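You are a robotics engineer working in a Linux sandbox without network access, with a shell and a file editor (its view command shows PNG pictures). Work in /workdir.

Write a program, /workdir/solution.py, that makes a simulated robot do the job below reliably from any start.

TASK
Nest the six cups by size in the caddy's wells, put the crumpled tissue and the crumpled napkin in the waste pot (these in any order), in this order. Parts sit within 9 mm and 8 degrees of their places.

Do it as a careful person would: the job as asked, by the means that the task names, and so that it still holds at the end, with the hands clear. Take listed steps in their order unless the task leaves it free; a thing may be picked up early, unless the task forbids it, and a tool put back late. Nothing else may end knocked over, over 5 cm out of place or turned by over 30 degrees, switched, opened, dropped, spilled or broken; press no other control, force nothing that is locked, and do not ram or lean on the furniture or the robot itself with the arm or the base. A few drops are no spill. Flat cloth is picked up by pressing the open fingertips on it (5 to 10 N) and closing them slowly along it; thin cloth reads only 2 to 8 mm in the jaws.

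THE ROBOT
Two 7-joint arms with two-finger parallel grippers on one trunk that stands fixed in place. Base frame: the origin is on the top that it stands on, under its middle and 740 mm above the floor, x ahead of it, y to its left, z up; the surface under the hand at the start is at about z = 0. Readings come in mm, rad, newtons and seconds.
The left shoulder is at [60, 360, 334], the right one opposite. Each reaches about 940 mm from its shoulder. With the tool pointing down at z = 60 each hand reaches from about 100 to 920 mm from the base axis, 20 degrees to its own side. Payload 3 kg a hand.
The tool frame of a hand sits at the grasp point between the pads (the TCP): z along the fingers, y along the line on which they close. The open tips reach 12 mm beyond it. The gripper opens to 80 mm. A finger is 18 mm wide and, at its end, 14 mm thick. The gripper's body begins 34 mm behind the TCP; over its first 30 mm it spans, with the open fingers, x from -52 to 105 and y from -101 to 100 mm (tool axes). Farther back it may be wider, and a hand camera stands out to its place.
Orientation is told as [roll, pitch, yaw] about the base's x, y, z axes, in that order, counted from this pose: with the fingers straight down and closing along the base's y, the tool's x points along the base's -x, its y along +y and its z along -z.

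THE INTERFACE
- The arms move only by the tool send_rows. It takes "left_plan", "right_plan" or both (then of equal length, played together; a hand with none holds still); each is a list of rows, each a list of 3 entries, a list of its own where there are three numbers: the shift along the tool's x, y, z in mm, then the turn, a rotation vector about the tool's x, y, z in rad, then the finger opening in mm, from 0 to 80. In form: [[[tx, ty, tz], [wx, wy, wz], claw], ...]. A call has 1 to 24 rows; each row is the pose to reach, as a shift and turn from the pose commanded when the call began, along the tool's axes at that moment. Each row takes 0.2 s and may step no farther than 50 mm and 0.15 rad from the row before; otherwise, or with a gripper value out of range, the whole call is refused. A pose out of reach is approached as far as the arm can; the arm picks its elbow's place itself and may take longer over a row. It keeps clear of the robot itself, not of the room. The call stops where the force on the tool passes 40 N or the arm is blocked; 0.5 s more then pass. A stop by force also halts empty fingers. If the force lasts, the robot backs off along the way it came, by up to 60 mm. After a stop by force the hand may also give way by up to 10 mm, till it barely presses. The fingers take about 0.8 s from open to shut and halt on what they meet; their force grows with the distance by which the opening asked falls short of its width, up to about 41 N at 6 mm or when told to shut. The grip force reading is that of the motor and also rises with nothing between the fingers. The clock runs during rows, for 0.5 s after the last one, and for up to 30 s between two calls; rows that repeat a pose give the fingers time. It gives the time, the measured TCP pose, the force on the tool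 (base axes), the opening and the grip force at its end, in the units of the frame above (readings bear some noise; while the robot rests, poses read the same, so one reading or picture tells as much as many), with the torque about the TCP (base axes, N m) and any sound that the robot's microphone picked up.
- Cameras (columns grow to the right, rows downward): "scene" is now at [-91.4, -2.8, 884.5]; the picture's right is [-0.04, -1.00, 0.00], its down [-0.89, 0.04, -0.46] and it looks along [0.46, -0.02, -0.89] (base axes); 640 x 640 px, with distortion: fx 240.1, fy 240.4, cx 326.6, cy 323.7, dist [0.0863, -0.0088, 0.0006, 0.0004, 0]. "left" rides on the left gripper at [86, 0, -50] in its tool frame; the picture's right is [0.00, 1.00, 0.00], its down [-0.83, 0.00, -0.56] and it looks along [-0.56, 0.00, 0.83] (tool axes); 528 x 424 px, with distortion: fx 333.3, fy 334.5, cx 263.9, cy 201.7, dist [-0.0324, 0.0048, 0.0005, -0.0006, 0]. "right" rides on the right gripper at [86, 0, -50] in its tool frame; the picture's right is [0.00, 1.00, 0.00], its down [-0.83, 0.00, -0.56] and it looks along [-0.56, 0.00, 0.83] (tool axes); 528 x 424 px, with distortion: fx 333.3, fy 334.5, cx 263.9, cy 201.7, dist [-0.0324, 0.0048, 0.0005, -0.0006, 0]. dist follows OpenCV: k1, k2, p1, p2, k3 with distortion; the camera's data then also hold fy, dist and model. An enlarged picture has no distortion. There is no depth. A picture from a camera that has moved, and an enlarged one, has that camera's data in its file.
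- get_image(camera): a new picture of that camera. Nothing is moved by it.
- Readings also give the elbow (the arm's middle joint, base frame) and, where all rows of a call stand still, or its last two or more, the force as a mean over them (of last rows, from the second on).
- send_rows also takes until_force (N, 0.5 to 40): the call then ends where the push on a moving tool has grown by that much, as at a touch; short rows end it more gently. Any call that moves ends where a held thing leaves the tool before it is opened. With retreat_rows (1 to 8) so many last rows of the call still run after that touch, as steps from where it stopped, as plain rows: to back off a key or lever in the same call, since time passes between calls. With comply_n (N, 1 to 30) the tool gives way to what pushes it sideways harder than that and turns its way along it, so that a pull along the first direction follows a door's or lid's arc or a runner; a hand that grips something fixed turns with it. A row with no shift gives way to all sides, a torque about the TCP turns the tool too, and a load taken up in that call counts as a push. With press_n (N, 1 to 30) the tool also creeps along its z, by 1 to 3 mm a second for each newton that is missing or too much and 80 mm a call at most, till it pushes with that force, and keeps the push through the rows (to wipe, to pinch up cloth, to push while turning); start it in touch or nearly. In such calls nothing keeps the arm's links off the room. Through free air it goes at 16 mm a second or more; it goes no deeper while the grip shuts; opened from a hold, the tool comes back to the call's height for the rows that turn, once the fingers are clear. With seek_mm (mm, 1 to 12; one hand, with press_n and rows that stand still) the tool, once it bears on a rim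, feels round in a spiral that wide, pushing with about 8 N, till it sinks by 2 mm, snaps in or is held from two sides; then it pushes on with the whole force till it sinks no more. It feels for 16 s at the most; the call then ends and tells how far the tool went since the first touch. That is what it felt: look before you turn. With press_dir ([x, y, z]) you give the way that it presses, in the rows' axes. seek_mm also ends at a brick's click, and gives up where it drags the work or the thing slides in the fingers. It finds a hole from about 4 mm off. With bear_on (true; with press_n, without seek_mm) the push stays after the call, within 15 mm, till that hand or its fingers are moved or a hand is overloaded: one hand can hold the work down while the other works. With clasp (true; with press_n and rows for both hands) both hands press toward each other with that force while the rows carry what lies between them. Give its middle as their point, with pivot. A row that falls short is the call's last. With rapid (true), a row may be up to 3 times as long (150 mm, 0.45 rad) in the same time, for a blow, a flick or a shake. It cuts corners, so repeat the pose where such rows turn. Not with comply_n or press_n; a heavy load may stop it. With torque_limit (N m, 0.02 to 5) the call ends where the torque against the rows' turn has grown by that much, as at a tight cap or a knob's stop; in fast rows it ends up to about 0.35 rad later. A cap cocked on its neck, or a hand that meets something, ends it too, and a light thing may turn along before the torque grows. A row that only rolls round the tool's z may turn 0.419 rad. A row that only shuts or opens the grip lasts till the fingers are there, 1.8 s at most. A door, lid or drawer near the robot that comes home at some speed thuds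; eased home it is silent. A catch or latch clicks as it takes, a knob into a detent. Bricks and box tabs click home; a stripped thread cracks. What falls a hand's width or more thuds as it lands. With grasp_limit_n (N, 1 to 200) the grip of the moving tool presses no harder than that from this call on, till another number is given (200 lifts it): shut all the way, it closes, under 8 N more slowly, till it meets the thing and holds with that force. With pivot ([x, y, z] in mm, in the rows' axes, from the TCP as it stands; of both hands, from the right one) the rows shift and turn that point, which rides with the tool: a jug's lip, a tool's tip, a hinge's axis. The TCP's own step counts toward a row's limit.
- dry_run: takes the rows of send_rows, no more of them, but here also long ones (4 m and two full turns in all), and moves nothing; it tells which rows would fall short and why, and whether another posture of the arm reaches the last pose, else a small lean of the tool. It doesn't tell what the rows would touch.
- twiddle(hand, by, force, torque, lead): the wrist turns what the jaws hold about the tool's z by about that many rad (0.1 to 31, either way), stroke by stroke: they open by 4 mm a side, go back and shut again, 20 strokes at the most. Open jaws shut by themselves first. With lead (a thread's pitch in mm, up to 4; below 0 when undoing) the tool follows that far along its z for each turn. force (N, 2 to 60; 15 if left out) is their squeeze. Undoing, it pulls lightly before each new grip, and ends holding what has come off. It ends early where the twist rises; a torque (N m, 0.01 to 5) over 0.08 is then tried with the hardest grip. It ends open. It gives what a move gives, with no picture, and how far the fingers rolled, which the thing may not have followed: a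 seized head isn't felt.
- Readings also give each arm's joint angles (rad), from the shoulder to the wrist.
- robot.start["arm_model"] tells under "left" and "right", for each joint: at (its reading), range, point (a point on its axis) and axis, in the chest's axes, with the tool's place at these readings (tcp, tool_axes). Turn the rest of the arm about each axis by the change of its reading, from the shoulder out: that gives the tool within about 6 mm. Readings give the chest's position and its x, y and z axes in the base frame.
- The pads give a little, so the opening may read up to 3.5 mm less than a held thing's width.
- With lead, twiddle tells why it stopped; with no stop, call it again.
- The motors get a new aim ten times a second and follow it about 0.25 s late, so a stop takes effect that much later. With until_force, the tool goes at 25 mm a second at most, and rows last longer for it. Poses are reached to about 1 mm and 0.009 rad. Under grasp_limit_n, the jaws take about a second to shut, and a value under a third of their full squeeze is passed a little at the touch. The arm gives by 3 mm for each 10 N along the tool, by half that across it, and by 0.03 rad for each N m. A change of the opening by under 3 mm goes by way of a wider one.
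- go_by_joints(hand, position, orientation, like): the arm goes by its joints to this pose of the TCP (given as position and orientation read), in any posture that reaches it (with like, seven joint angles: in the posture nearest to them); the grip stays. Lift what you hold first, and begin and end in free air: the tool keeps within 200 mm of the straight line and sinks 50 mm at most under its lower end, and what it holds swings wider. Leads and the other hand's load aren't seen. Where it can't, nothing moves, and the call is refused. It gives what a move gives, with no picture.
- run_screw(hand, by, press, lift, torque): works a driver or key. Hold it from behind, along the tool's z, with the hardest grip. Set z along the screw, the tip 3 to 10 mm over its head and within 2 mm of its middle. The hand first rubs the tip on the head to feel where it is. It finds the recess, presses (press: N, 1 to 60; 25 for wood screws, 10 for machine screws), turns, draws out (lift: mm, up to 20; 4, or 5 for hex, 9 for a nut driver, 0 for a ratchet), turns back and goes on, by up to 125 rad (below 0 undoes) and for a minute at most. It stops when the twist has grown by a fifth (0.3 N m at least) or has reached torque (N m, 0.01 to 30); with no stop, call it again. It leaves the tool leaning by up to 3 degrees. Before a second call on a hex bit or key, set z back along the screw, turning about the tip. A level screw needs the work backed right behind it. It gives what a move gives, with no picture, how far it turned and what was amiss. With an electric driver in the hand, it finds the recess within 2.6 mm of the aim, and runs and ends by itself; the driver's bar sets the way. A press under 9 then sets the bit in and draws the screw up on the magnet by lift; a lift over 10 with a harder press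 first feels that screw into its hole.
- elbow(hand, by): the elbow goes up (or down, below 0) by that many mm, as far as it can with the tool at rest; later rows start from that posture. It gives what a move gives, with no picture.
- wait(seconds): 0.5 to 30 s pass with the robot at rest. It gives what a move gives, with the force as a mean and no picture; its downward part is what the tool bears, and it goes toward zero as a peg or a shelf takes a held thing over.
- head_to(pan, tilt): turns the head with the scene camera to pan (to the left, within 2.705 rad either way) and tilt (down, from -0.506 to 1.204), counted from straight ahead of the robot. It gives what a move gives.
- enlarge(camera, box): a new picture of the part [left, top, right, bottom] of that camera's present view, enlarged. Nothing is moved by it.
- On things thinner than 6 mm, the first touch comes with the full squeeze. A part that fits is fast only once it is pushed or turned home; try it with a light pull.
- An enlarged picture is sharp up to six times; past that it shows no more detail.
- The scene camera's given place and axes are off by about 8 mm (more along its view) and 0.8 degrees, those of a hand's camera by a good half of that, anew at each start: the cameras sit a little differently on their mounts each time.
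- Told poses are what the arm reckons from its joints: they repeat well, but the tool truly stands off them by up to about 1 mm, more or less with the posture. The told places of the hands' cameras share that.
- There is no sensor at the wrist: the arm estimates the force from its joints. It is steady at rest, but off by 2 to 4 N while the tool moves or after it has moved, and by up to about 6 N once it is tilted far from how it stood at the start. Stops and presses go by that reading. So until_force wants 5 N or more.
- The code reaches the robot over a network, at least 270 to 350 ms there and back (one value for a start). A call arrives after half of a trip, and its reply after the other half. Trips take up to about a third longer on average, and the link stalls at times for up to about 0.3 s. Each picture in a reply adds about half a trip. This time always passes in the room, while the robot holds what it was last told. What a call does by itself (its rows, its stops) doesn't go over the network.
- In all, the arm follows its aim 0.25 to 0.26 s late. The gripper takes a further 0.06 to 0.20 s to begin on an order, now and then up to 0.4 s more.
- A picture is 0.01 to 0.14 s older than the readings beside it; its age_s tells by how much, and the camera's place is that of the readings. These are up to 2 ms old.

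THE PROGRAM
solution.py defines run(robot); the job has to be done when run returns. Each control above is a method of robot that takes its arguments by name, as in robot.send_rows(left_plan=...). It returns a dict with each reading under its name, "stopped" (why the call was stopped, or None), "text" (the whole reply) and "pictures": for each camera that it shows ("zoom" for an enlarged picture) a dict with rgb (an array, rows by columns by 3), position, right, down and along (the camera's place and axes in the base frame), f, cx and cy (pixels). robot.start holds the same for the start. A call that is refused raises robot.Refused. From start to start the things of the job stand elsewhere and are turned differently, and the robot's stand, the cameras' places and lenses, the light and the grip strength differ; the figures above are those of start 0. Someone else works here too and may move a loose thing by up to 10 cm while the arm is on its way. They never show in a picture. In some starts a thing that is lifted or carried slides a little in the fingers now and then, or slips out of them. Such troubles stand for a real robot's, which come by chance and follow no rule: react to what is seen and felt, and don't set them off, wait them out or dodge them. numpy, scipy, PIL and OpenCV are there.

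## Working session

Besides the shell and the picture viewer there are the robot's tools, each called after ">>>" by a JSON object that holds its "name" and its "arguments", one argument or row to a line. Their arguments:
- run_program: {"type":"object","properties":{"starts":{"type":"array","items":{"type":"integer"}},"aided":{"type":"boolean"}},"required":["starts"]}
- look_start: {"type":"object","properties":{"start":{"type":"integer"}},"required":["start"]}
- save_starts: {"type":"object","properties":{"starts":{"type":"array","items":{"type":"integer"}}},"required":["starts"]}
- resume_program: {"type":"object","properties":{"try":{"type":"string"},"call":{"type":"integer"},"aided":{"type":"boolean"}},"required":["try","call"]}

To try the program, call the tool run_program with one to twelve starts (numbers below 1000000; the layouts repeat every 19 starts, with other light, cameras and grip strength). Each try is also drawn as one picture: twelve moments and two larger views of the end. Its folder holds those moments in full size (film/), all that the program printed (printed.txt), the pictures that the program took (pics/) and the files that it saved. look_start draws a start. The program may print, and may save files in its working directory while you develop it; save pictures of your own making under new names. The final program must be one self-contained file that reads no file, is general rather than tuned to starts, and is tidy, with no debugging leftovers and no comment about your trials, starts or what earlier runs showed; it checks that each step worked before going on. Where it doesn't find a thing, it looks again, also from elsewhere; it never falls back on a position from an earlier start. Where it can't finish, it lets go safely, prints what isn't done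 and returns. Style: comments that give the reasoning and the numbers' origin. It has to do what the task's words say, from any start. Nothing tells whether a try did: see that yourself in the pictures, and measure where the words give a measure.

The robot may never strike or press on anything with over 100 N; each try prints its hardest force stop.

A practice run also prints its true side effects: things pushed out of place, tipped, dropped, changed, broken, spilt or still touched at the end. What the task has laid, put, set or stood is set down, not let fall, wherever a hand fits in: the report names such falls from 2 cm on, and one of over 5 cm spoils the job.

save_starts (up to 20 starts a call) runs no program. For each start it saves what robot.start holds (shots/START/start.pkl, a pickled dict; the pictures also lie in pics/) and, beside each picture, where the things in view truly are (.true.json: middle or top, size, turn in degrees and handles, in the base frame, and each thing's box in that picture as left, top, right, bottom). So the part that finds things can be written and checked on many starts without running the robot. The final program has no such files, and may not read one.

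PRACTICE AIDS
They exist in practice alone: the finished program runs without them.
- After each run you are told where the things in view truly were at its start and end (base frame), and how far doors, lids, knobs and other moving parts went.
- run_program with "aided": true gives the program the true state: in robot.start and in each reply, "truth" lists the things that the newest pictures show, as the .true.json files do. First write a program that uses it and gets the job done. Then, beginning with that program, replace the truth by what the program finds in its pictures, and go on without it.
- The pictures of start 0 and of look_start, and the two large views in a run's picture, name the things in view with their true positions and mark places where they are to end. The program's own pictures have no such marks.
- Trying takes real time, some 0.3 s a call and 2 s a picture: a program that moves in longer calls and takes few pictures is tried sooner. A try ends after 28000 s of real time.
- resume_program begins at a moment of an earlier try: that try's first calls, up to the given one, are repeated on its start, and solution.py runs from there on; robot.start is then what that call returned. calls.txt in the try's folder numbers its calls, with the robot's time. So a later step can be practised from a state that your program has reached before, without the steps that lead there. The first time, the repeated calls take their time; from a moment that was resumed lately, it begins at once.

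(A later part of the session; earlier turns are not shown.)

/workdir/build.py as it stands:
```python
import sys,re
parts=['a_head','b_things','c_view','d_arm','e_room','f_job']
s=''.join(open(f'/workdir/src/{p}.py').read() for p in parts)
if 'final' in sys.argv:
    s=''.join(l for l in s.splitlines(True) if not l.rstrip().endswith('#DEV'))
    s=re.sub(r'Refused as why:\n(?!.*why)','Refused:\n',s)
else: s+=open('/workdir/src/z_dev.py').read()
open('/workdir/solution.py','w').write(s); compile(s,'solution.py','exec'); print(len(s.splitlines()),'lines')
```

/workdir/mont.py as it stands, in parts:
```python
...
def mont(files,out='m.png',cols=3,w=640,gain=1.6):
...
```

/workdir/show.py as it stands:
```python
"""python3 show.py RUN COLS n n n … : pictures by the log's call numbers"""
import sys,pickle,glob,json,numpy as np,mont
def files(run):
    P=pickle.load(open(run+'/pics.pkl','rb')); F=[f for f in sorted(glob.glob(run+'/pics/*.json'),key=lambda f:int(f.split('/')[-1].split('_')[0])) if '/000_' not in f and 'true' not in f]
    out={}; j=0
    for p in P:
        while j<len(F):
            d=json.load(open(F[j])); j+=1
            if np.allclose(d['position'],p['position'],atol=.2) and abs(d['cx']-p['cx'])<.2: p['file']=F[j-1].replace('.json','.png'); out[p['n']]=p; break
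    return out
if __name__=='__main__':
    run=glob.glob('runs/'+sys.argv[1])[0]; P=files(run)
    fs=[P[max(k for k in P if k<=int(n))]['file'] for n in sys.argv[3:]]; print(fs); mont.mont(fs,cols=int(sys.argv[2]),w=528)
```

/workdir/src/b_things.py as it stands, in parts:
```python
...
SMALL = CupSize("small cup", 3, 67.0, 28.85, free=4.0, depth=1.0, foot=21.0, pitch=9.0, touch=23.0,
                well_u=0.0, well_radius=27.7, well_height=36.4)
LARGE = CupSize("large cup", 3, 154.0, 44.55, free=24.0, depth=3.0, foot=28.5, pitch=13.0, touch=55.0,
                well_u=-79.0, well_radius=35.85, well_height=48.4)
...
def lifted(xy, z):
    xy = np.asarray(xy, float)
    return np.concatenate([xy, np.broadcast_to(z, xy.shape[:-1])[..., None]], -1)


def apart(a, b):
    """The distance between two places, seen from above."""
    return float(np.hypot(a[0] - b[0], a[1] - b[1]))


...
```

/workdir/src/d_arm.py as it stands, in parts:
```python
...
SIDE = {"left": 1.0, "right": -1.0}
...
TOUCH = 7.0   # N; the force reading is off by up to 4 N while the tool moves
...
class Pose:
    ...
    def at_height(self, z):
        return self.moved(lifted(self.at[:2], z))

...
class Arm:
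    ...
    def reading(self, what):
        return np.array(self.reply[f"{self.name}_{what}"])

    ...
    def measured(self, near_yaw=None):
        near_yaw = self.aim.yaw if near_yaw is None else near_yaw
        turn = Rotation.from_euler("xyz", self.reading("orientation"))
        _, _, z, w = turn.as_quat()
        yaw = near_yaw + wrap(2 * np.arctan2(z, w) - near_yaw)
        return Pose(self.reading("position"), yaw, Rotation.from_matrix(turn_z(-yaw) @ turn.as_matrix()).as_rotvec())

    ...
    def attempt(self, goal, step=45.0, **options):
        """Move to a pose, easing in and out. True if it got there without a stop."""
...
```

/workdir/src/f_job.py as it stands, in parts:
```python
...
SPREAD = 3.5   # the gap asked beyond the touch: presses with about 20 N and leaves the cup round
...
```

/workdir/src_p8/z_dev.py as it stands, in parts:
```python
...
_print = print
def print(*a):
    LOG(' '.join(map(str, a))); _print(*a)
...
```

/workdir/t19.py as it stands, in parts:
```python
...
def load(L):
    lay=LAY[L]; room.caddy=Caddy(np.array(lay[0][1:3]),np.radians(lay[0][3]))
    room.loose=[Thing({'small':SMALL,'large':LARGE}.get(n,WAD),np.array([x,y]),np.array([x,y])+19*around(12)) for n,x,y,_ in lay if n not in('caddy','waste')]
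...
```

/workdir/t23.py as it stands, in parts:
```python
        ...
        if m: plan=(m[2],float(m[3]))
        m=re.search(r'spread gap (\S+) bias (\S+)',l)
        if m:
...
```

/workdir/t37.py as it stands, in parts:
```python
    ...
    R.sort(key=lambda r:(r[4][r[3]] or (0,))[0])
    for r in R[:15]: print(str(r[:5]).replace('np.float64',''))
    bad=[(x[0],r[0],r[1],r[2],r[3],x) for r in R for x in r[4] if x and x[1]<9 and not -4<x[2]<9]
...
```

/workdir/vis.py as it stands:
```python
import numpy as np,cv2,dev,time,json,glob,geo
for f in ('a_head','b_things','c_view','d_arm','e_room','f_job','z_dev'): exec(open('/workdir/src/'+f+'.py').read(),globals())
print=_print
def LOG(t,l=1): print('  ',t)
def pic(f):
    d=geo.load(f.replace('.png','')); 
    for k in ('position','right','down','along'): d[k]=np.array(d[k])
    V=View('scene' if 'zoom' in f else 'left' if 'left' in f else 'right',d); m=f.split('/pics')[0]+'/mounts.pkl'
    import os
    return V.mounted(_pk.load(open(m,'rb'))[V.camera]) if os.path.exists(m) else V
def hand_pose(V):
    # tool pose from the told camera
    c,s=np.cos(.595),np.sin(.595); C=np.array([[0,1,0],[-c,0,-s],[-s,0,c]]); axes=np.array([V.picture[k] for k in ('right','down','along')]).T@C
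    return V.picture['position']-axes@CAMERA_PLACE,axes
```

```bash
cd /workdir && for s in 316 335; do echo "== $s"; grep -v "score\|contrast" runs/054_start$s/log.txt | grep -B9 -A14 "move setback: the fingers" | cut -c1-200; done; echo == 297;  grep -v "score\|contrast" runs/054_start297/log.txt | grep -B7 -A7 "move setback: the right" | cut -c1-220; echo == 298;  grep -v "score\|contrast" runs/054_start298/log.txt | grep -B7 -A7 "move setback: there" | cut -c1-220
```

```text
== 316
 204.8 #126 dry left of 10: left hand would fall short: row 5, 6, 7, 8, 9, 10 (row 5: the arm would meet the other arm; short by 35.0 mm and 0.035 rad; another posture of the arm reaches the last pose
 204.8 #127 dry right of 8: right hand would fall short: row 5, 6 (row 5: the arm would meet the robot's body; short by 80.0 mm and 0.0 rad; another posture of the arm reaches the last pose)
 204.8 #128 dry left of 11: left hand would fall short: row 5, 6, 7 (row 5: the arm would meet the other arm; short by 38.0 mm and 0.035 rad; another posture of the arm reaches the last pose)
 204.8 #129 plan right small cup at [ 182. -237.] cost 11.2 pick yaw 1.31 lean 0.55 room 45 place yaw 1.05 lean [0.   0.55] z 66 room 35 refusals 2 spot [480.   0.]
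 220.2 #131 ring again ((0.69), (27.4)) of 1.00
 220.2 #131 seen small cup [ 182.8 -236.7] err None
 224.9 #134 ring again ((0.44), (28.6)) of 0.43
 224.9 #134 seen small cup [ 181.4 -237.1] err None
 228.7 #136 short right goal [ 181.4 -237.1   66. ] now [ 181.5 -236.7   81.3]: None
 228.7 #136 move setback: the fingers don't get down into the small cup
 229.8 #137 Setback: the fingers don't get down into the small cup.
 231.4 #138 short right goal [ 181.5 -236.7  250. ] now [ 181.1 -237.2  153. ]: None
 232.5 #139 short right goal [ 531.4 -649.   473.6] now [ 180.8 -237.1  153.9]: None
 237.3 #142 survey caddy [260. -37.] 42 err None l[195 251] l[346 179] l[ 363 -316] s[ 182 -237] p[ 232 -326] p[422 332]
 243.5 #144 dry left of 10: left hand would fall short: row 5, 6, 7, 8 (row 5: the arm would meet the other arm; short by 78.0 mm and 0.035 rad; another posture of the arm reaches the last pose)
 243.5 #145 dry left of 10: left hand would fall short: row 5, 6, 7, 8, 9 (row 5: the arm would meet the other arm; short by 87.0 mm and 0.75 rad; another posture of the arm reaches the last pose)
 243.5 #146 dry left of 10: left hand would fall short: row 5, 6, 7 (row 5: the arm would meet the other arm; short by 38.0 mm and 0.122 rad; another posture of the arm reaches the last pose)
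 243.5 #147 dry left of 10: left hand would fall short: row 5, 6, 7, 8, 9, 10 (row 5: the arm would meet the other arm; short by 59.0 mm and 0.052 rad; another posture of the arm reaches the last pose
 243.5 #148 dry left of 10: left hand would fall short: row 5, 6, 7, 8 (row 5: the arm would meet the other arm; short by 88.0 mm and 0.035 rad; another posture of the arm reaches the last pose)
 243.5 #149 dry left of 10: left hand would fall short: row 5, 6, 7 (row 5: the arm would meet the other arm; short by 38.0 mm and 0.105 rad; another posture of the arm reaches the last pose)
 243.5 #150 dry left of 10: left hand would fall short: row 5, 6, 7 (row 5: the arm would meet the other arm; short by 38.0 mm and 0.14 rad; another posture of the arm reaches the last pose)
 243.5 #151 dry left of 10: left hand would fall short: row 5, 6, 7, 8 (row 5: the arm would meet the other arm; short by 98.0 mm and 0.646 rad; another posture of the arm reaches the last pose)
 243.5 #152 dry left of 10: left hand would fall short: row 5, 6, 7, 8, 9, 10 (row 5: the arm would meet the other arm; short by 63.0 mm and 0.052 rad; another posture of the arm reaches the last pose
 243.5 #153 dry left of 10: left hand would fall short: row 5, 6, 7, 8 (row 5: the arm would meet the other arm; short by 102.0 mm and 0.681 rad; another posture of the arm reaches the last pose)
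== 335
 196.4 #127 dry left of 10: left hand would fall short: row 5, 6, 7, 8, 9, 10 (row 5: the arm would meet the other arm; short by 38.0 mm and 0.035 rad; another posture of the arm reaches the last pose
 196.4 #128 dry right of 8: right hand would fall short: row 5 (row 5: the arm would meet the robot's body; short by 79.0 mm and 0.0 rad; another posture of the arm reaches the last pose)
 196.4 #129 dry left of 11: left hand would fall short: row 5, 6, 7 (row 5: the arm would meet the other arm; short by 42.0 mm and 0.035 rad; another posture of the arm reaches the last pose)
 196.4 #130 plan right small cup at [ 182. -237.] cost 11.3 pick yaw 1.31 lean 0.55 room 46 place yaw 1.05 lean [0.   0.55] z 66 room 35 refusals 2 spot [480.   0.]
 210.5 #132 ring again ((0.66), (28.4)) of 1.00
 210.5 #132 seen small cup [ 182.4 -237. ] err None
 215.0 #135 ring again ((0.41), (28.4)) of 0.40
 215.0 #135 seen small cup [ 180.8 -237.5] err None
 218.1 #137 short right goal [ 180.8 -237.5   66. ] now [ 180.8 -237.    88.1]: None
 218.1 #137 move setback: the fingers don't get down into the small cup
 219.1 #138 Setback: the fingers don't get down into the small cup.
 220.7 #139 short right goal [ 180.8 -237.   250. ] now [ 180.3 -237.   151.2]: None
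 221.7 #140 short right goal [ 531.4 -649.   473.8] now [ 180.2 -237.   151.2]: None
 226.5 #143 survey caddy [259. -37.] 42 err None l[ 363 -316] l[195 251] l[346 179] s[ 182 -237] p[ 230 -328] p[426 332]
 232.9 #145 dry left of 10: left hand would fall short: row 5, 6, 7, 8 (row 5: the arm would meet the other arm; short by 80.0 mm and 0.035 rad; another posture of the arm reaches the last pose)
 232.9 #146 dry left of 10: left hand would fall short: row 5, 6, 7, 8 (row 5: the arm would meet the other arm; short by 92.0 mm and 0.768 rad; another posture of the arm reaches the last pose)
 232.9 #147 dry left of 10: left hand would fall short: row 5, 6, 7, 8 (row 5: the arm would meet the other arm; short by 42.0 mm and 0.14 rad; another posture of the arm reaches the last pose)
 232.9 #148 dry left of 10: left hand would fall short: row 5, 6, 7, 8, 9, 10 (row 5: the arm would meet the other arm; short by 61.0 mm and 0.052 rad; another posture of the arm reaches the last pose
 232.9 #149 dry left of 10: left hand would fall short: row 5, 6, 7, 8 (row 5: the arm would meet the other arm; short by 90.0 mm and 0.035 rad; another posture of the arm reaches the last pose)
 232.9 #150 dry left of 10: left hand would fall short: row 5, 6, 7, 8 (row 5: the arm would meet the other arm; short by 42.0 mm and 0.122 rad; another posture of the arm reaches the last pose)
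 232.9 #151 dry left of 10: left hand would fall short: row 5, 6, 7 (row 5: the arm would meet the other arm; short by 39.0 mm and 0.14 rad; another posture of the arm reaches the last pose)
 232.9 #152 dry left of 10: left hand would fall short: row 5, 6, 7, 8 (row 5: the arm would meet the other arm; short by 101.0 mm and 0.663 rad; another posture of the arm reaches the last pose)
 232.9 #153 dry left of 10: left hand would fall short: row 5, 6, 7, 8, 9, 10 (row 5: the arm would meet the other arm; short by 65.0 mm and 0.052 rad; another posture of the arm reaches the last pose
 232.9 #154 dry left of 10: left hand would fall short: row 5, 6, 7, 8 (row 5: the arm would meet the other arm; short by 105.0 mm and 0.716 rad; another posture of the arm reaches the last pose)
== 297
 225.8 #131 ring again ((0.73), (28.4)) of 0.93
 225.8 #131 seen small cup [ 182.8 -237.5] err None
 230.6 #134 ring again ((0.43), (28.8)) of 0.43
 230.6 #134 seen small cup [ 181.7 -237.1] err None
 240.9 #137 spread gap 19.7 bias None
 242.6 #139 hold slid None gap 22.4
 244.8 #140 short right goal [ 182.3 -235.8  250. ] now [ 182.  -235.8  156.8]: None
 244.8 #140 move setback: the right arm stopped short (out of reach)
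 246.4 #141 short right goal [ 182.  -235.8  250. ] now [ 182.1 -236.   175.4]: None
 246.4 #142 plan right small cup at [ 182. -237.] cost 5.8 pick yaw 1.31 lean 0.55 room 75 place yaw 1.05 lean [0.   0.55] z 66 room 36 refusals 0 spot [480.   0.]
 256.6 #146 short right goal [480.   0.  65.] now [ 4.806e+02 -3.000e-01  6.870e+01]: stopped in row 4 (right hand): the force on the tool changed by as much as was asked; the commanded pose now lies on the row's line, a
 258.1 #147 Setback: the right arm stopped short (out of reach).
 277.7 #155 stack off [-0.2  2.3] rim over [12.5  3.5 -5.5]
 277.7 #155 recount small cup 2
 280.4 #158 recount large cup 0
== 298
 499.3 #260 dry left of 6: left hand would fall short: row 4, 5, 6 (row 4: the arm would meet the other arm; short by 139.0 mm and 0.157 rad; another posture of the arm reaches the last pose)
 499.3 #261 dry left of 6: left hand would fall short: row 4 (row 4: the arm would meet the other arm; short by 130.0 mm and 0.192 rad; another posture of the arm reaches the last pose)
 499.3 #262 dry left of 6: left hand would fall short: row 4, 5, 6 (row 4: the arm would meet the other arm; short by 139.0 mm and 0.192 rad; another posture of the arm reaches the last pose)
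 499.3 #263 dry left of 6: left hand would fall short: row 4, 5 (row 4: the arm would meet the other arm; short by 133.0 mm and 0.157 rad; another posture of the arm reaches the last pose)
 499.3 #264 dry left of 6: left hand would fall short: row 4, 5, 6 (row 4: the arm would meet the other arm; short by 141.0 mm and 0.175 rad; another posture of the arm reaches the last pose)
 499.3 #265 dry left of 6: left hand would fall short: row 4, 5, 6 (row 4: the arm would meet the other arm; short by 138.0 mm and 0.192 rad; another posture of the arm reaches the last pose)
 499.3 #266 dry left of 6: left hand would fall short: row 4, 5, 6 (row 4: the arm would meet the other arm; short by 139.0 mm and 0.157 rad; another posture of the arm reaches the last pose)
 499.3 #266 move setback: there is no room round the paper wad
 505.7 #267 Setback: there is no room round the paper wad.
 516.7 #273 survey caddy [269.  72.] -82 err None p[ 299 -294]
 522.7 #275 plan left paper wad at [ 299. -294.] cost 9.9 pick yaw -3.93 lean 0.00 room 48 place yaw -1.44 lean [0.  0.3] z 57 room 10 refusals 0 spot None
 532.7 #278 seen paper wad [ 303.5 -296.5] err None
 532.7 #279 plan left paper wad at [ 304. -296.] cost 7.6 pick yaw -3.93 lean 0.00 room 48 place yaw -1.44 lean [0.  0.3] z 57 room 10 refusals 0 spot None
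 538.7 #282 wad core 1.00
 538.7 #282 seen paper wad [ 303.5 -296.5] err None
```

```bash
cd /workdir && for r in 036 046 053 054; do for d in runs/${r}_*; do echo -n "$(basename $d): "; grep "seated short" $d/log.txt | sed 's/.*short \([-0-9.]*\) .*/\1/' | tr '\n' ' '; echo; done; done; grep "#199 short" runs/054_start301/log.txt; grep "#182 short" runs/054_start302/log.txt; grep -n "" runs/054_start301/calls.txt | sed -n 195,202p | cut -c1-600
```

```text
036_start106: 0.9 3.6 6.9 1.3 5.3 8.3 
036_start110: 1.1 6.3 6.5 1.2 1.1 10.0 
036_start113: 1.1 4.9 5.6 1.1 4.8 6.1 
036_start119: 1.1 6.3 5.6 0.8 2.8 6.0 
036_start200: 1.0 5.4 2.8 1.2 3.5 3.0 
036_start201: 1.3 4.2 4.5 1.2 6.4 7.7 
036_start202: 1.1 5.7 7.3 1.0 2.7 7.8 
036_start203: 0.9 4.5 7.2 1.2 1.5 5.2 
036_start204: 0.9 5.7 4.1 0.8 4.5 5.3 
036_start205: 0.7 7.2 6.6 34.0 2.8 0.8 10.1 
036_start206: 0.8 5.9 6.1 1.4 3.0 1.7 
036_start207: 1.1 6.3 6.2 1.5 4.9 7.7 
046_start208: 0.7 4.9 3.5 1.0 5.6 8.4 
046_start209: 0.4 3.7 3.2 1.0 4.6 8.5 
046_start210: 1.5 7.6 5.2 1.6 2.5 6.8 
046_start211: 0.8 5.4 3.4 0.7 4.1 6.3 
046_start212: 0.8 3.5 5.8 1.2 3.4 1.5 
046_start213: 1.0 6.1 3.6 1.5 2.2 2.9 
046_start214: 0.9 4.7 6.8 0.7 6.0 9.7 
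046_start215: 0.8 5.2 4.7 1.2 5.7 5.5 
046_start217: 1.1 4.7 2.8 1.3 5.2 5.9 
046_start221: 0.8 6.6 5.0 1.6 14.3 4.4 
046_start223: 0.8 4.8 7.4 1.3 4.1 5.4 
046_start225: -0.3 6.0 7.5 1.3 1.6 7.2 
053_start216: 1.1 5.4 3.3 0.8 6.0 6.2 
053_start218: 1.0 5.6 7.3 0.9 4.5 4.7 
053_start219: 1.0 6.7 7.6 1.1 1.7 3.5 
053_start220: 0.7 3.3 6.6 1.1 6.1 7.8 
053_start222: 0.9 4.2 3.1 1.1 1.0 5.6 
053_start224: 1.0 4.6 5.9 1.4 5.3 7.5 
053_start226: 0.9 4.8 5.1 1.1 3.6 8.5 
053_start233: 1.1 6.2 5.3 1.4 5.4 8.9 
053_start236: 0.7 2.6 3.2 1.0 6.0 6.4 
053_start240: 1.1 4.8 6.8 0.9 3.5 5.2 
053_start259: 22.8 0.9 6.0 5.1 1.3 1.9 5.9 
053_start278: 0.9 6.1 6.6 1.3 0.9 5.5 
054_start290: 1.2 5.6 7.9 1.1 5.7 6.9 
054_start292: 1.2 5.1 2.0 0.9 6.2 8.5 
054_start293: 1.1 6.0 4.1 1.3 5.4 10.3 
054_start295: 1.0 5.8 2.4 0.8 4.2 8.5 
054_start297: 1.1 5.0 6.3 1.4 10.8 7.1 
054_start298: 0.9 4.9 3.3 1.2 1.3 6.4 
054_start299: 0.9 6.8 6.9 1.1 5.3 4.3 
054_start300: 0.9 5.1 5.2 40.4 2.5 1.4 4.2 
054_start301: 0.9 6.0 6.6 25.6 1.1 4.1 2.0 
054_start302: 1.2 5.3 5.4 26.3 1.1 3.6 8.1 
054_start316: 0.6 6.2 7.8 1.1 4.7 6.1 
054_start335: 0.7 6.3 8.8 1.1 8.6 4.5 
 354.3 #199 short left goal [ 259.4 -206.8  164.2] now [ 260.1 -207.2  189.8]: stopped in row 3 (left hand): the force on the tool changed by as much as was asked; the commanded pose now lies on the row's line, as far along as the tool got
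 337.3 #182 short right goal [249.9  65.2 163.9] now [250.2  65.4 190.2]: stopped in row 3 (right hand): the force on the tool changed by as much as was asked; the commanded pose now lies on the row's line, as far along as the tool got
195:195 348.0 s get_image
196:196 350.4 s send_rows
197:197 350.9 s get_image
198:198 352.1 s send_rows
199:199 354.3 s send_rows
200:200 356.5 s send_rows
201:201 356.8 s dry_run
202:202 360.1 s send_rows
```

```bash
cd /workdir && python3 - <<'EOF'
import show,mont
fs=[]
for r,ns in (('054_start301',(195,197)),('054_start302',(178,180)),('054_start300',(149,151))):
    P=show.files('runs/'+r); fs+=[P[n]['file'] for n in ns]
print(fs); mont.mont(fs,cols=2,w=528)
EOF
```

```text
['runs/054_start301/pics/232_left.png', 'runs/054_start301/pics/234_left.png', 'runs/054_start302/pics/214_right.png', 'runs/054_start302/pics/216_right.png', 'runs/054_start300/pics/182_right.png', 'runs/054_start300/pics/184_right.png']
```

View /workdir/m.png

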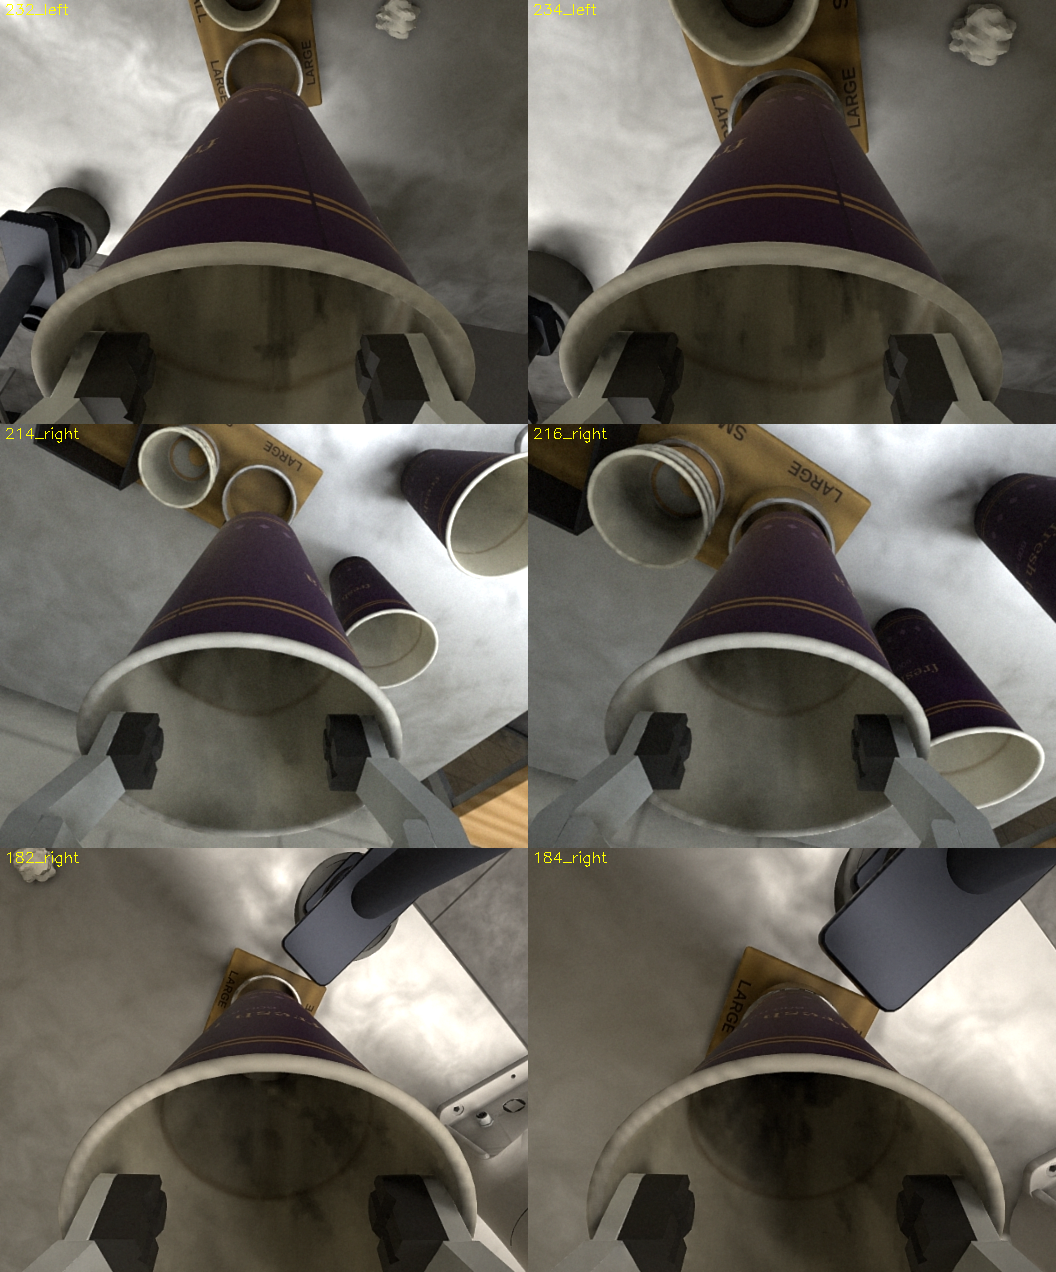

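```bash
cd /workdir && cat xb.sh; cat > x13.py <<'EOF'
def run(robot):
    arm = min((Arm(robot, n) for n in SIDE), key=lambda a: a.reading("position")[2])
    arm.opening = LARGE.touch + SPREAD if arm.gap > 40 else SMALL.touch + SPREAD
    arm.aim = arm.measured(0.0)
    def show(tag):
        r = robot.get_image(camera=arm.name)
        p = arm.measured()
        for o in r['truth']:
            if 'caddy' in o['name'] or ('used' in o['name'] and apart(o['centre'], p.at) < 30):
                _print(tag, p.at.round(1), round(p.yaw, 2), arm.gap, arm.reading('force'), {k: v for k, v in o.items() if k not in ('box', 'size', 'handles')})
    show('start')
    z0 = arm.aim.at[2]
    for dz in (9, 14, 18, 22, 26, 32):
        ok = arm.attempt(arm.aim.at_height(z0 - dz), until_force=TOUCH)
        show('%d %s' % (dz, ok))
        if not ok: break
EOF
./xb.sh x13.py
```

```text
#!/bin/bash
python3 build.py; cat $1 >> solution.py
1526 lines
```

>>> {"name": "resume_program", "arguments": {
  "try": "054_start301",
  "call": 198,
  "aided": true
}}

```text
start 301: the program ran to its end; ended at 361 s after 11 calls; force stops 0; side effects: returned cup is still touched; picture: runs/055_start301/film.png
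truly, at the start (base frame, mm): cup caddy middle [329.0, -171.0, 35.0], turned 27.0 degrees; small used cup middle [223.0, -368.0, 34.0], turned -145.0 degrees; small used cup middle [549.0, -47.0, 34.0], turned -104.0 degrees; small used cup middle [555.0, -155.0, 34.0], turned 136.0 degrees; large used cup middle [316.0, 115.0, 78.0], turned 143.0 degrees; large used cup middle [463.0, 85.0, 78.0], turned -92.0 degrees; large used cup middle [464.0, -359.0, 78.0], turned 18.0 degrees; crumpled tissue middle [342.0, -318.0, 14.0], turned 76.0 degrees; waste pot top [402.0, -135.0, 14.0], turned 27.0 degrees; crumpled napkin middle [278.0, 326.0, 12.0], turned 128.0 degrees
truly, at the end (base frame, mm): cup caddy middle [329.0, -171.0, 35.0], turned 27.0 degrees; small used cup middle [331.0, -171.0, 66.0], turned -152.0 degrees; large used cup middle [316.0, 115.0, 78.0], turned 143.0 degrees; large used cup middle [262.0, -208.0, 117.0], turned -93.0 degrees; large used cup middle [464.0, -359.0, 78.0], turned 18.0 degrees; crumpled tissue middle [342.0, -318.0, 14.0], turned 76.0 degrees; crumpled napkin middle [278.0, 326.0, 12.0], turned 128.0 degrees
start [ 260.1 -207.7  211.8] -2.88 54.0 [-0.1 -0.3 -1.3] {'name': 'cup caddy', 'centre': [329.0, -171.0, 35.0], 'yaw': 27.0, 'tilt': 0, 'foot_top_z': [0.0, 69.0]}
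start [ 260.1 -207.7  211.8] -2.88 54.0 [-0.1 -0.3 -1.3] {'name': 'large used cup', 'centre': [262.0, -208.0, 138.0], 'yaw': -93.0, 'tilt': 1, 'foot_top_z': [60.0, 217.0]}
9 True [ 260.3 -207.   202.6] -2.88 54.0 [-0.8 -0.5  0.9] {'name': 'cup caddy', 'centre': [329.0, -171.0, 35.0], 'yaw': 27.0, 'tilt': 0, 'foot_top_z': [0.0, 69.0]}
9 True [ 260.3 -207.   202.6] -2.88 54.0 [-0.8 -0.5  0.9] {'name': 'large used cup', 'centre': [262.0, -208.0, 129.0], 'yaw': -93.0, 'tilt': 1, 'foot_top_z': [51.0, 208.0]}
14 True [ 260.2 -207.4  197.4] -2.88 54.0 [-0.9 -0.2  0.7] {'name': 'cup caddy', 'centre': [329.0, -171.0, 35.0], 'yaw': 27.0, 'tilt': 0, 'foot_top_z': [0.0, 69.0]}
14 True [ 260.2 -207.4  197.4] -2.88 54.0 [-0.9 -0.2  0.7] {'name': 'large used cup', 'centre': [262.0, -208.0, 124.0], 'yaw': -93.0, 'tilt': 1, 'foot_top_z': [46.0, 203.0]}
18 True [ 260.2 -207.5  194.1] -2.88 54.0 [-0.6 -0.1 -0.5] {'name': 'cup caddy', 'centre': [329.0, -171.0, 35.0], 'yaw': 27.0, 'tilt': 0, 'foot_top_z': [0.0, 69.0]}
18 True [ 260.2 -207.5  194.1] -2.88 54.0 [-0.6 -0.1 -0.5] {'name': 'large used cup', 'centre': [262.0, -208.0, 121.0], 'yaw': -93.0, 'tilt': 1, 'foot_top_z': [43.0, 199.0]}
22 True [ 260.  -207.5  190.4] -2.88 54.0 [-0.9  1.3  0.4] {'name': 'cup caddy', 'centre': [329.0, -171.0, 35.0], 'yaw': 27.0, 'tilt': 0, 'foot_top_z': [0.0, 69.0]}
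22 True [ 260.  -207.5  190.4] -2.88 54.0 [-0.9  1.3  0.4] {'name': 'large used cup', 'centre': [262.0, -208.0, 117.0], 'yaw': -93.0, 'tilt': 1, 'foot_top_z': [39.0, 195.0]}
26 False [ 259.9 -207.4  190.2] -2.88 54.0 [-0.6  0.6  0.1] {'name': 'cup caddy', 'centre': [329.0, -171.0, 35.0], 'yaw': 27.0, 'tilt': 0, 'foot_top_z': [0.0, 69.0]}
26 False [ 259.9 -207.4  190.2] -2.88 54.0 [-0.6  0.6  0.1] {'name': 'large used cup', 'centre': [262.0, -208.0, 117.0], 'yaw': -93.0, 'tilt': 1, 'foot_top_z': [39.0, 195.0]}
```

```bash
cd /workdir && cat > t39.py <<'EOF'
from vis import *
import pickle,re,glob
for run in sorted(glob.glob('runs/05[34]_*')+glob.glob('runs/046_*')+glob.glob('runs/036_*')):
    P=pickle.load(open(run+'/pics.pkl','rb')); L=open(run+'/log.txt').read()
    if not P or 'left_position' not in P[-1]['rep']: print('no readings', list(P[-1]['rep'])); break
EOF
python3 t39.py; python3 - <<'EOF'
import pickle
P=pickle.load(open('/workdir/runs/054_start301/pics.pkl','rb'))
for p in P:
    if 183<=p['n']<=197: print(p['n'],p['tags'][:4],p['rep'])
EOF
```

```text
no readings ['stopped', 'taken']
183 ['picture', 'hand_view', 'confirm', 'approach'] {'stopped': None, 'taken': ''}
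186 ['picture', 'hand_view', 'confirm', 'take_aim'] {'stopped': None, 'taken': ''}
190 ['picture', 'pick_cup', 'move', 'one_round'] {'stopped': None, 'taken': ''}
192 ['picture', 'see_hold', 'pick_cup', 'move'] {'stopped': None, 'taken': ''}
195 ['picture', 'see_hold', 'nest', 'move'] {'stopped': None, 'taken': ''}
197 ['picture', 'see_hold', 'nest', 'move'] {'stopped': None, 'taken': ''}
```

```bash
cd /workdir && cat > t39.py <<'EOF'
from vis import *
import pickle,re,glob,show,json
class Q: pass
def told(p):
    d=json.load(open(p['file'].replace('.png','.json'))); V=Q(); V.picture={k:np.array(d[k]) for k in ('position','right','down','along')}
    return hand_pose(V)
rows=[]
for run in sorted(glob.glob('runs/05[34]_*')+glob.glob('runs/046_*')+glob.glob('runs/036_*')):
    P=show.files(run); L=open(run+'/log.txt').read().splitlines()
    pick=None; mouths=[]
    for l in L:
        n=int(re.search(r'#(\d+)',l)[1])
        if 'spread gap' in l: pick=P.get(n); mouths=[]; slid=[]; gap=float(re.search(r'gap (\S+)',l)[1]); bias=l.split()[-1]
        if 'hold slid' in l: slid.append(l.split('slid ')[1].split()[0])
        m=re.search(r'mouth \(\(\[ *([-\d.]+), *([-\d.]+) *\]\)',l)
        if m: mouths.append((n,np.array([float(m[1]),float(m[2])])))
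        m=re.search(r'seated short (\S+)',l)
        if m and pick and len(mouths)>=2:
            at0,ax0=told(pick); at1,ax1=told(P[mouths[-1][0]])
            foot=at1+ax1@((lifted(at0[:2],0)-at0)@ax0)
            off=foot[:2]-mouths[-2][1]
            rows.append((run[5:],n,'L' if at0[2]>100 else 'S',float(m[1]),off.round(1),(at1[:2]-mouths[-2][1]).round(1),round(foot[2]),(mouths[-1][1]-mouths[-2][1]).round(1),gap,bias,slid))
for k in 'SL':
    R=[r for r in rows if r[2]==k]; o=np.array([r[4] for r in R]); t=np.array([r[5] for r in R])
    print(k,len(R),'foot off pct',np.percentile(np.hypot(*o.T),[50,90,99]).round(1),'tcp off',np.percentile(np.hypot(*t.T),[50,90,99]).round(1))
for r in rows:
    if r[3]>17: print(str(r).replace('array','').replace('np.float64',''))
EOF
python3 t39.py
```

```text
S 121 foot off pct [0.9 1.4 1.9] tcp off [0.8 1.1 1.6]
L 126 foot off pct [1.  1.9 2.5] tcp off [0.8 1.4 1.8]
('036_start205', 146, 'L', 34.0, ([-0. , -1.2]), ([0.4, 0.4]), 61, ([ 0.3, -0.2]), 53.3, '2.5', ['0.0', '0.5', '-0.5'])
('053_start259', 64, 'S', 22.8, ([0.9, 0.7]), ([1. , 0.5]), 48, ([-1.9, -1.5]), 22.4, '-0.5', ['0.0', '-0.5', '-0.5'])
('054_start300', 153, 'L', 40.4, ([-1.2, -1.2]), ([ 0.1, -0.3]), 56, ([-0.3, -1.2]), 51.2, '-0.5', ['-4.5', '-1.0', '2.0', '0.0', '-1.0'])
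('054_start301', 199, 'L', 25.6, ([ 2.3, -2.1]), ([ 1.4, -1. ]), 61, ([-1.1,  0.6]), 54.0, '0.0', ['-0.5', '1.0', '0.0'])
('054_start302', 182, 'L', 26.3, ([-0.7,  0.6]), ([-0.4, -0.5]), 60, ([1.8, 0. ]), 54.3, '-2.0', ['-0.5', '0.0', '0.5'])
```

>>> {"name": "resume_program", "arguments": {
  "try": "054_start302",
  "call": 181,
  "aided": true
}}

```text
start 302: the program ran to its end; ended at 345 s after 13 calls; force stops 0; side effects: returned cup is still touched; picture: runs/056_start302/film.png
truly, at the start (base frame, mm): cup caddy middle [250.0, -13.0, 35.0], turned -90.0 degrees; small used cup middle [264.0, -269.0, 34.0], turned -131.0 degrees; small used cup middle [389.0, 79.0, 34.0], turned 80.0 degrees; small used cup middle [426.0, -93.0, 34.0], turned -105.0 degrees; large used cup middle [143.0, 216.0, 78.0], turned -37.0 degrees; large used cup middle [280.0, 220.0, 78.0], turned -88.0 degrees; large used cup middle [390.0, -243.0, 78.0], turned 144.0 degrees; crumpled tissue middle [405.0, -361.0, 14.0], turned 156.0 degrees; waste pot top [250.0, -94.0, 14.0], turned -90.0 degrees; crumpled napkin middle [457.0, 345.0, 12.0], turned -39.0 degrees
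truly, at the end (base frame, mm): cup caddy middle [250.0, -13.0, 35.0], turned -90.0 degrees; small used cup middle [249.0, -12.0, 57.0], turned 151.0 degrees; small used cup middle [249.0, -12.0, 48.0], turned 79.0 degrees; small used cup middle [249.0, -12.0, 67.0], turned -104.0 degrees; large used cup middle [143.0, 216.0, 78.0], turned -37.0 degrees; large used cup middle [280.0, 220.0, 78.0], turned -88.0 degrees; large used cup middle [248.0, 66.0, 106.0], turned 145.0 degrees; crumpled tissue middle [405.0, -361.0, 14.0], turned 156.0 degrees; waste pot top [250.0, -94.0, 14.0], turned -90.0 degrees; crumpled napkin middle [457.0, 345.0, 12.0], turned -39.0 degrees
start [249.8  65.4 211. ] 0.53 54.3 [ 0.6  3.3 -0.2] {'name': 'cup caddy', 'centre': [250.0, -13.0, 35.0], 'yaw': -90.0, 'tilt': 0, 'foot_top_z': [0.0, 69.0]}
start [249.8  65.4 211. ] 0.53 54.3 [ 0.6  3.3 -0.2] {'name': 'large used cup', 'centre': [248.0, 66.0, 138.0], 'yaw': 145.0, 'tilt': 1, 'foot_top_z': [59.0, 216.0]}
9 True [249.6  65.2 201.8] 0.53 54.3 [-1.   1.7 -2.1] {'name': 'cup caddy', 'centre': [250.0, -13.0, 35.0], 'yaw': -90.0, 'tilt': 0, 'foot_top_z': [0.0, 69.0]}
9 True [249.6  65.2 201.8] 0.53 54.3 [-1.   1.7 -2.1] {'name': 'large used cup', 'centre': [248.0, 66.0, 129.0], 'yaw': 145.0, 'tilt': 1, 'foot_top_z': [50.0, 207.0]}
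14 True [249.7  65.3 196.6] 0.53 54.3 [-0.7  0.8 -0.9] {'name': 'cup caddy', 'centre': [250.0, -13.0, 35.0], 'yaw': -90.0, 'tilt': 0, 'foot_top_z': [0.0, 69.0]}
14 True [249.7  65.3 196.6] 0.53 54.3 [-0.7  0.8 -0.9] {'name': 'large used cup', 'centre': [248.0, 66.0, 124.0], 'yaw': 145.0, 'tilt': 1, 'foot_top_z': [45.0, 202.0]}
18 True [249.9  65.4 192.8] 0.53 54.3 [0.1 3.1 1. ] {'name': 'cup caddy', 'centre': [250.0, -13.0, 35.0], 'yaw': -90.0, 'tilt': 0, 'foot_top_z': [0.0, 69.0]}
18 True [249.9  65.4 192.8] 0.53 54.3 [0.1 3.1 1. ] {'name': 'large used cup', 'centre': [248.0, 66.0, 120.0], 'yaw': 145.0, 'tilt': 1, 'foot_top_z': [41.0, 198.0]}
22 True [250.1  65.4 189.6] 0.53 54.3 [1.2 3.2 1.4] {'name': 'cup caddy', 'centre': [250.0, -13.0, 35.0], 'yaw': -90.0, 'tilt': 0, 'foot_top_z': [0.0, 69.0]}
22 True [250.1  65.4 189.6] 0.53 54.3 [1.2 3.2 1.4] {'name': 'large used cup', 'centre': [248.0, 66.0, 117.0], 'yaw': 145.0, 'tilt': 1, 'foot_top_z': [38.0, 195.0]}
26 True [249.9  65.3 185.4] 0.53 54.3 [ 0.   1.4 -0.3] {'name': 'cup caddy', 'centre': [250.0, -13.0, 35.0], 'yaw': -90.0, 'tilt': 0, 'foot_top_z': [0.0, 69.0]}
26 True [249.9  65.3 185.4] 0.53 54.3 [ 0.   1.4 -0.3] {'name': 'large used cup', 'centre': [248.0, 66.0, 112.0], 'yaw': 145.0, 'tilt': 1, 'foot_top_z': [34.0, 190.0]}
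32 True [250.2  65.3 179. ] 0.53 54.3 [0.5 2.  0. ] {'name': 'cup caddy', 'centre': [250.0, -13.0, 35.0], 'yaw': -90.0, 'tilt': 0, 'foot_top_z': [0.0, 69.0]}
32 True [250.2  65.3 179. ] 0.53 54.3 [0.5 2.  0. ] {'name': 'large used cup', 'centre': [248.0, 66.0, 106.0], 'yaw': 145.0, 'tilt': 1, 'foot_top_z': [28.0, 184.0]}
```

```bash
cd /workdir && cat >> t39.py <<'EOF'
print()
for r in rows:
    s=[float(x) for x in r[-1] if x!='None']
    if s and (max(map(abs,s))>2 or abs(r[-3]-(53.8 if r[2]=='L' else 22.3))>1.6): print(str(r).replace('array','').replace('np.float64',''))
for k in 'SL':
    print(k,np.percentile([r[-3] for r in rows if r[2]==k],[0,5,25,50,75,95,100]), np.percentile([float(r[-2]) for r in rows if r[2]==k and r[-2]!='None'],[0,5,25,50,75,95,100]))
EOF
python3 t39.py | tail -n +8
```

```text
('036_start110', 202, 'L', 10.0, ([ 0.6, -0.3]), ([0.1, 0.3]), 193, ([ 0. , -1.1]), 52.4, '5.0', ['1.0', '1.5', '-3.0'])
('036_start204', 261, 'L', 5.3, ([ 0.4, -0.2]), ([ 0.6, -0.3]), 193, ([0.6, 0.3]), 50.8, '3.5', ['0.5', '1.0', '-0.5'])
('036_start205', 244, 'L', 10.1, ([1.4, 0.3]), ([0.1, 0.7]), 191, ([0.3, 0.2]), 51.1, '1.5', ['-2.5', '-0.5', '-4.0'])
('046_start208', 119, 'S', 3.5, ([0.2, 0.5]), ([0.2, 0.5]), 105, ([ 0.4, -0.2]), 22.4, '0.5', ['1.5', '2.5', '-0.5'])
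('046_start215', 207, 'L', 5.5, ([-0.3,  0.6]), ([-0.3, -0.2]), 193, ([-0.3, -0.2]), 51.8, '0.5', ['-0.5', '-1.5', '-1.0'])
('046_start217', 179, 'L', 5.2, ([0.3, 0.6]), ([1.3, 0.5]), 177, ([0.1, 0.2]), 52.4, '1.5', ['-0.5', '-3.5', '2.5'])
('046_start221', 227, 'L', 14.3, ([-0.7, -1.2]), ([-0.3, -0.7]), 178, ([ 1.9, -0.3]), 51.5, '0.5', ['-0.5', '-2.5', '-1.0'])
('046_start223', 275, 'L', 5.4, ([ 0.5, -0.6]), ([ 0.4, -0.4]), 193, ([0.5, 0.4]), 50.8, '0.0', ['-1.5', '-1.0', '-2.0'])
('053_start222', 174, 'L', 1.0, ([1.2, 0.1]), ([ 0.1, -0.3]), 183, ([0.4, 0. ]), 53.3, '1.0', ['0.0', '3.0', '-1.5'])
('054_start290', 265, 'L', 6.9, ([ 0.4, -0.7]), ([-0.5, -0.7]), 190, ([0.3, 0.2]), 51.0, '-2.0', ['0.0', '-3.0', '0.0'])
('054_start297', 235, 'L', 10.8, ([-1.1, -1.5]), ([-0.4, -0.8]), 176, ([2.2, 0.1]), 51.6, '2.0', ['-4.0', '0.0', '-0.5'])
('054_start297', 301, 'L', 7.1, ([ 0.2, -2.2]), ([-0.4, -1. ]), 193, ([-0.3,  0. ]), 51.0, '0.0', ['-2.0', '-2.0', '-2.0'])
('054_start300', 153, 'L', 40.4, ([-1.2, -1.2]), ([ 0.1, -0.3]), 56, ([-0.3, -1.2]), 51.2, '-0.5', ['-4.5', '-1.0', '2.0', '0.0', '-1.0'])
('054_start316', 264, 'L', 4.7, ([-0.4,  0.2]), ([0.1, 0.5]), 178, ([ 1.1, -0.7]), 51.5, '1.0', ['-0.5', '-2.5', '-0.5'])
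('054_start335', 269, 'L', 8.6, ([-1.5,  0.7]), ([-1. ,  0.3]), 176, ([ 1., -1.]), 52.0, '0.5', ['-4.0', 'None', '0.5', '0.5'])
S [21.1 21.9 22.4 22.5 22.7 22.9 23.2] [-2.  -1.5 -0.5  0.   0.5  1.5  2.5]
L [50.8 51.5 53.4 53.8 54.1 54.4 54.8] [-3.5 -2.  -1.  -0.5  0.5  2.5  5. ]
```

```bash
cd /workdir && ls runs/054_start293 runs/054_start293/film | head -40; grep "seated\|pressed\|under load\|stack off" runs/054_start293/log.txt runs/054_start292/log.txt | cut -c1-150; ls start0 start0/pics; python3 -c "
import json,glob
for f in glob.glob('shots/0/pics/*scene*.true.json'): print(json.dumps(json.load(open(f)))[:3000])"
```

```text
runs/054_start293:
calls.txt
film
film.png
log.txt
mounts.pkl
pics
pics.pkl
printed.txt
solution.py
swing.npy

runs/054_start293/film:
00_0s.png
01_28s.png
02_56s.png
03_94s.png
04_120s.png
05_151s.png
06_191s.png
07_237s.png
08_295s.png
09_411s.png
10_511s.png
11_623s.png
runs/054_start293/log.txt: 123.1 #63 seated short 1.1 force [ 0.4 -0.6  2.5]
runs/054_start293/log.txt: 126.5 #66 stack off [0.1 0.6] rim over [  1.3  -7.7 -16.7]
runs/054_start293/log.txt: 172.3 #91 seated short 6.0 force [ 0.2 -1.6  2.1]
runs/054_start293/log.txt: 175.9 #94 stack off [-0.3  0.5] rim over [10.2  1.2 -7.8]
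runs/054_start293/log.txt: 223.0 #119 seated short 4.1 force [ 0.2 -0.2  0.6]
runs/054_start293/log.txt: 226.8 #122 stack off [-0.4  2.1] rim over [21.5 12.5  3.5]
runs/054_start293/log.txt: 275.1 #147 seated short 1.3 force [-0.3 -1.2  0.5]
runs/054_start293/log.txt: 278.8 #150 stack off [-1.4  1.5] rim over [ -0.9 -13.9 -26.9]
runs/054_start293/log.txt: 353.9 #186 seated short 5.4 force [-1.6  1.3  1.6]
runs/054_start293/log.txt: 356.7 #187 under load z 181.9 force [-2.8 -6.2 30. ]
runs/054_start293/log.txt: 357.7 #188 pressed z 182.1 to 5.0 force [-1.  -0.2  7.9]
runs/054_start293/log.txt: 361.3 #191 stack off [-1.5  1.6] rim over [16.5  3.5 -9.5]
runs/054_start293/log.txt: 467.5 #262 seated short 10.3 force [-0.8 -0.8  0.6]
runs/054_start293/log.txt: 470.3 #263 under load z 197.3 force [-3.3 -5.5 29.6]
runs/054_start293/log.txt: 471.3 #264 pressed z 197.6 to 7.8 force [-2.  -0.2 10.8]
runs/054_start293/log.txt: 474.8 #267 stack off [-2.3  1.7] rim over [32.2 19.2  6.2]
runs/054_start293/log.txt: 612.8 #341 stack off [-0.6  2.4] rim over [20.1 11.1  2.1]
runs/054_start293/log.txt: 615.3 #344 stack off [-1.6  1. ] rim over [30.2 17.2  4.2]
runs/054_start292/log.txt: 130.6 #63 seated short 1.2 force [-2.2 -2.7  3.2]
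runs/054_start292/log.txt: 134.1 #66 stack off [-2.8 -0.2] rim over [  1.2  -7.8 -16.8]
runs/054_start292/log.txt: 180.2 #90 seated short 5.1 force [-2.2 -1.8  0.1]
runs/054_start292/log.txt: 183.7 #93 stack off [-2.4  0.3] rim over [10.2  1.2 -7.8]
runs/054_start292/log.txt: 270.8 #132 seated short 2.0 force [ 0.8 -1.3  2.2]
runs/054_start292/log.txt: 274.4 #135 stack off [-0.9  1.5] rim over [20.9 11.9  2.9]
runs/054_start292/log.txt: 325.9 #160 seated short 0.9 force [-0.3 -2.4  0.9]
runs/054_start292/log.txt: 329.7 #163 stack off [-1.7 -0.6] rim over [  0.8 -12.2 -25.2]
runs/054_start292/log.txt: 384.5 #187 seated short 6.2 force [ 0.1 -2.9  1.8]
runs/054_start292/log.txt: 387.4 #188 under load z 182.3 force [-3.6  0.9 30.3]
runs/054_start292/log.txt: 388.5 #189 pressed z 182.9 to 5.8 force [ 0.9 -4.   5.4]
runs/054_start292/log.txt: 392.1 #192 stack off [-0.5  0.5] rim over [18.9  5.9 -7.1]
runs/054_start292/log.txt: 503.1 #263 seated short 8.5 force [-2.6 -2.7  0.8]
runs/054_start292/log.txt: 506.0 #264 under load z 196.5 force [-0.5 -6.3 28.9]
runs/054_start292/log.txt: 507.1 #265 pressed z 196.7 to 6.4 force [-0.5 -0.6  9.5]
runs/054_start292/log.txt: 510.9 #268 stack off [-1.3 -0.2] rim over [32.6 19.6  6.6]
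runs/054_start292/log.txt: 653.7 #343 stack off [-1.3  1.6] rim over [20. 11.  2.]
runs/054_start292/log.txt: 656.3 #346 stack off [-0.   0.3] rim over [31. 18.  5.]
start0:
pics

start0/pics:
000_left.json
000_left.png
000_right.json
000_right.png
000_scene.json
000_scene.png
{"time_s": 0.0, "things": [{"name": "cup caddy", "centre": [268.0, 17.0, 35.0], "size": [250.0, 112.0, 69.0], "yaw": -105.0, "tilt": 0, "foot_top_z": [0.0, 69.0], "box": [286, 326, 355, 364]}, {"name": "small used cup", "centre": [232.0, -232.0, 34.0], "size": [62.0, 59.0, 68.0], "yaw": 120.0, "tilt": 0, "foot_top_z": [0.0, 68.0], "box": [380, 336, 398, 356]}, {"name": "small used cup", "centre": [483.0, 203.0, 34.0], "size": [62.0, 59.0, 68.0], "yaw": -9.0, "tilt": 0, "foot_top_z": [0.0, 68.0], "box": [266, 286, 281, 305]}, {"name": "small used cup", "centre": [417.0, -82.0, 34.0], "size": [62.0, 59.0, 68.0], "yaw": -69.0, "tilt": 0, "foot_top_z": [0.0, 68.0], "box": [336, 296, 352, 316]}, {"name": "large used cup", "centre": [273.0, 249.0, 78.0], "size": [93.0, 93.0, 155.0], "yaw": 168.0, "tilt": 0, "foot_top_z": [0.0, 155.0], "box": [237, 318, 270, 354]}, {"name": "large used cup", "centre": [445.0, 329.0, 78.0], "size": [93.0, 93.0, 155.0], "yaw": 38.0, "tilt": 0, "foot_top_z": [0.0, 155.0], "box": [220, 278, 253, 316]}, {"name": "large used cup", "centre": [427.0, -258.0, 78.0], "size": [93.0, 93.0, 155.0], "yaw": -11.0, "tilt": 0, "foot_top_z": [0.0, 155.0], "box": [377, 275, 406, 313]}, {"name": "crumpled tissue", "centre": [282.0, -323.0, 14.0], "size": [41.0, 35.0, 27.0], "yaw": 74.0, "tilt": 0, "foot_top_z": [0.0, 28.0], "box": [402, 332, 413, 341]}, {"name": "waste pot", "top": [247.0, -61.0, 14.0], "size": [70.0, 90.0], "yaw": -105.0}, {"name": "crumpled napkin", "centre": [263.0, 416.0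, 12.0], "size": [39.0, 35.0, 24.0], "yaw": -51.0, "tilt": 0, "foot_top_z": [0.0, 24.0], "box": [211, 346, 222, 356]}]}
```

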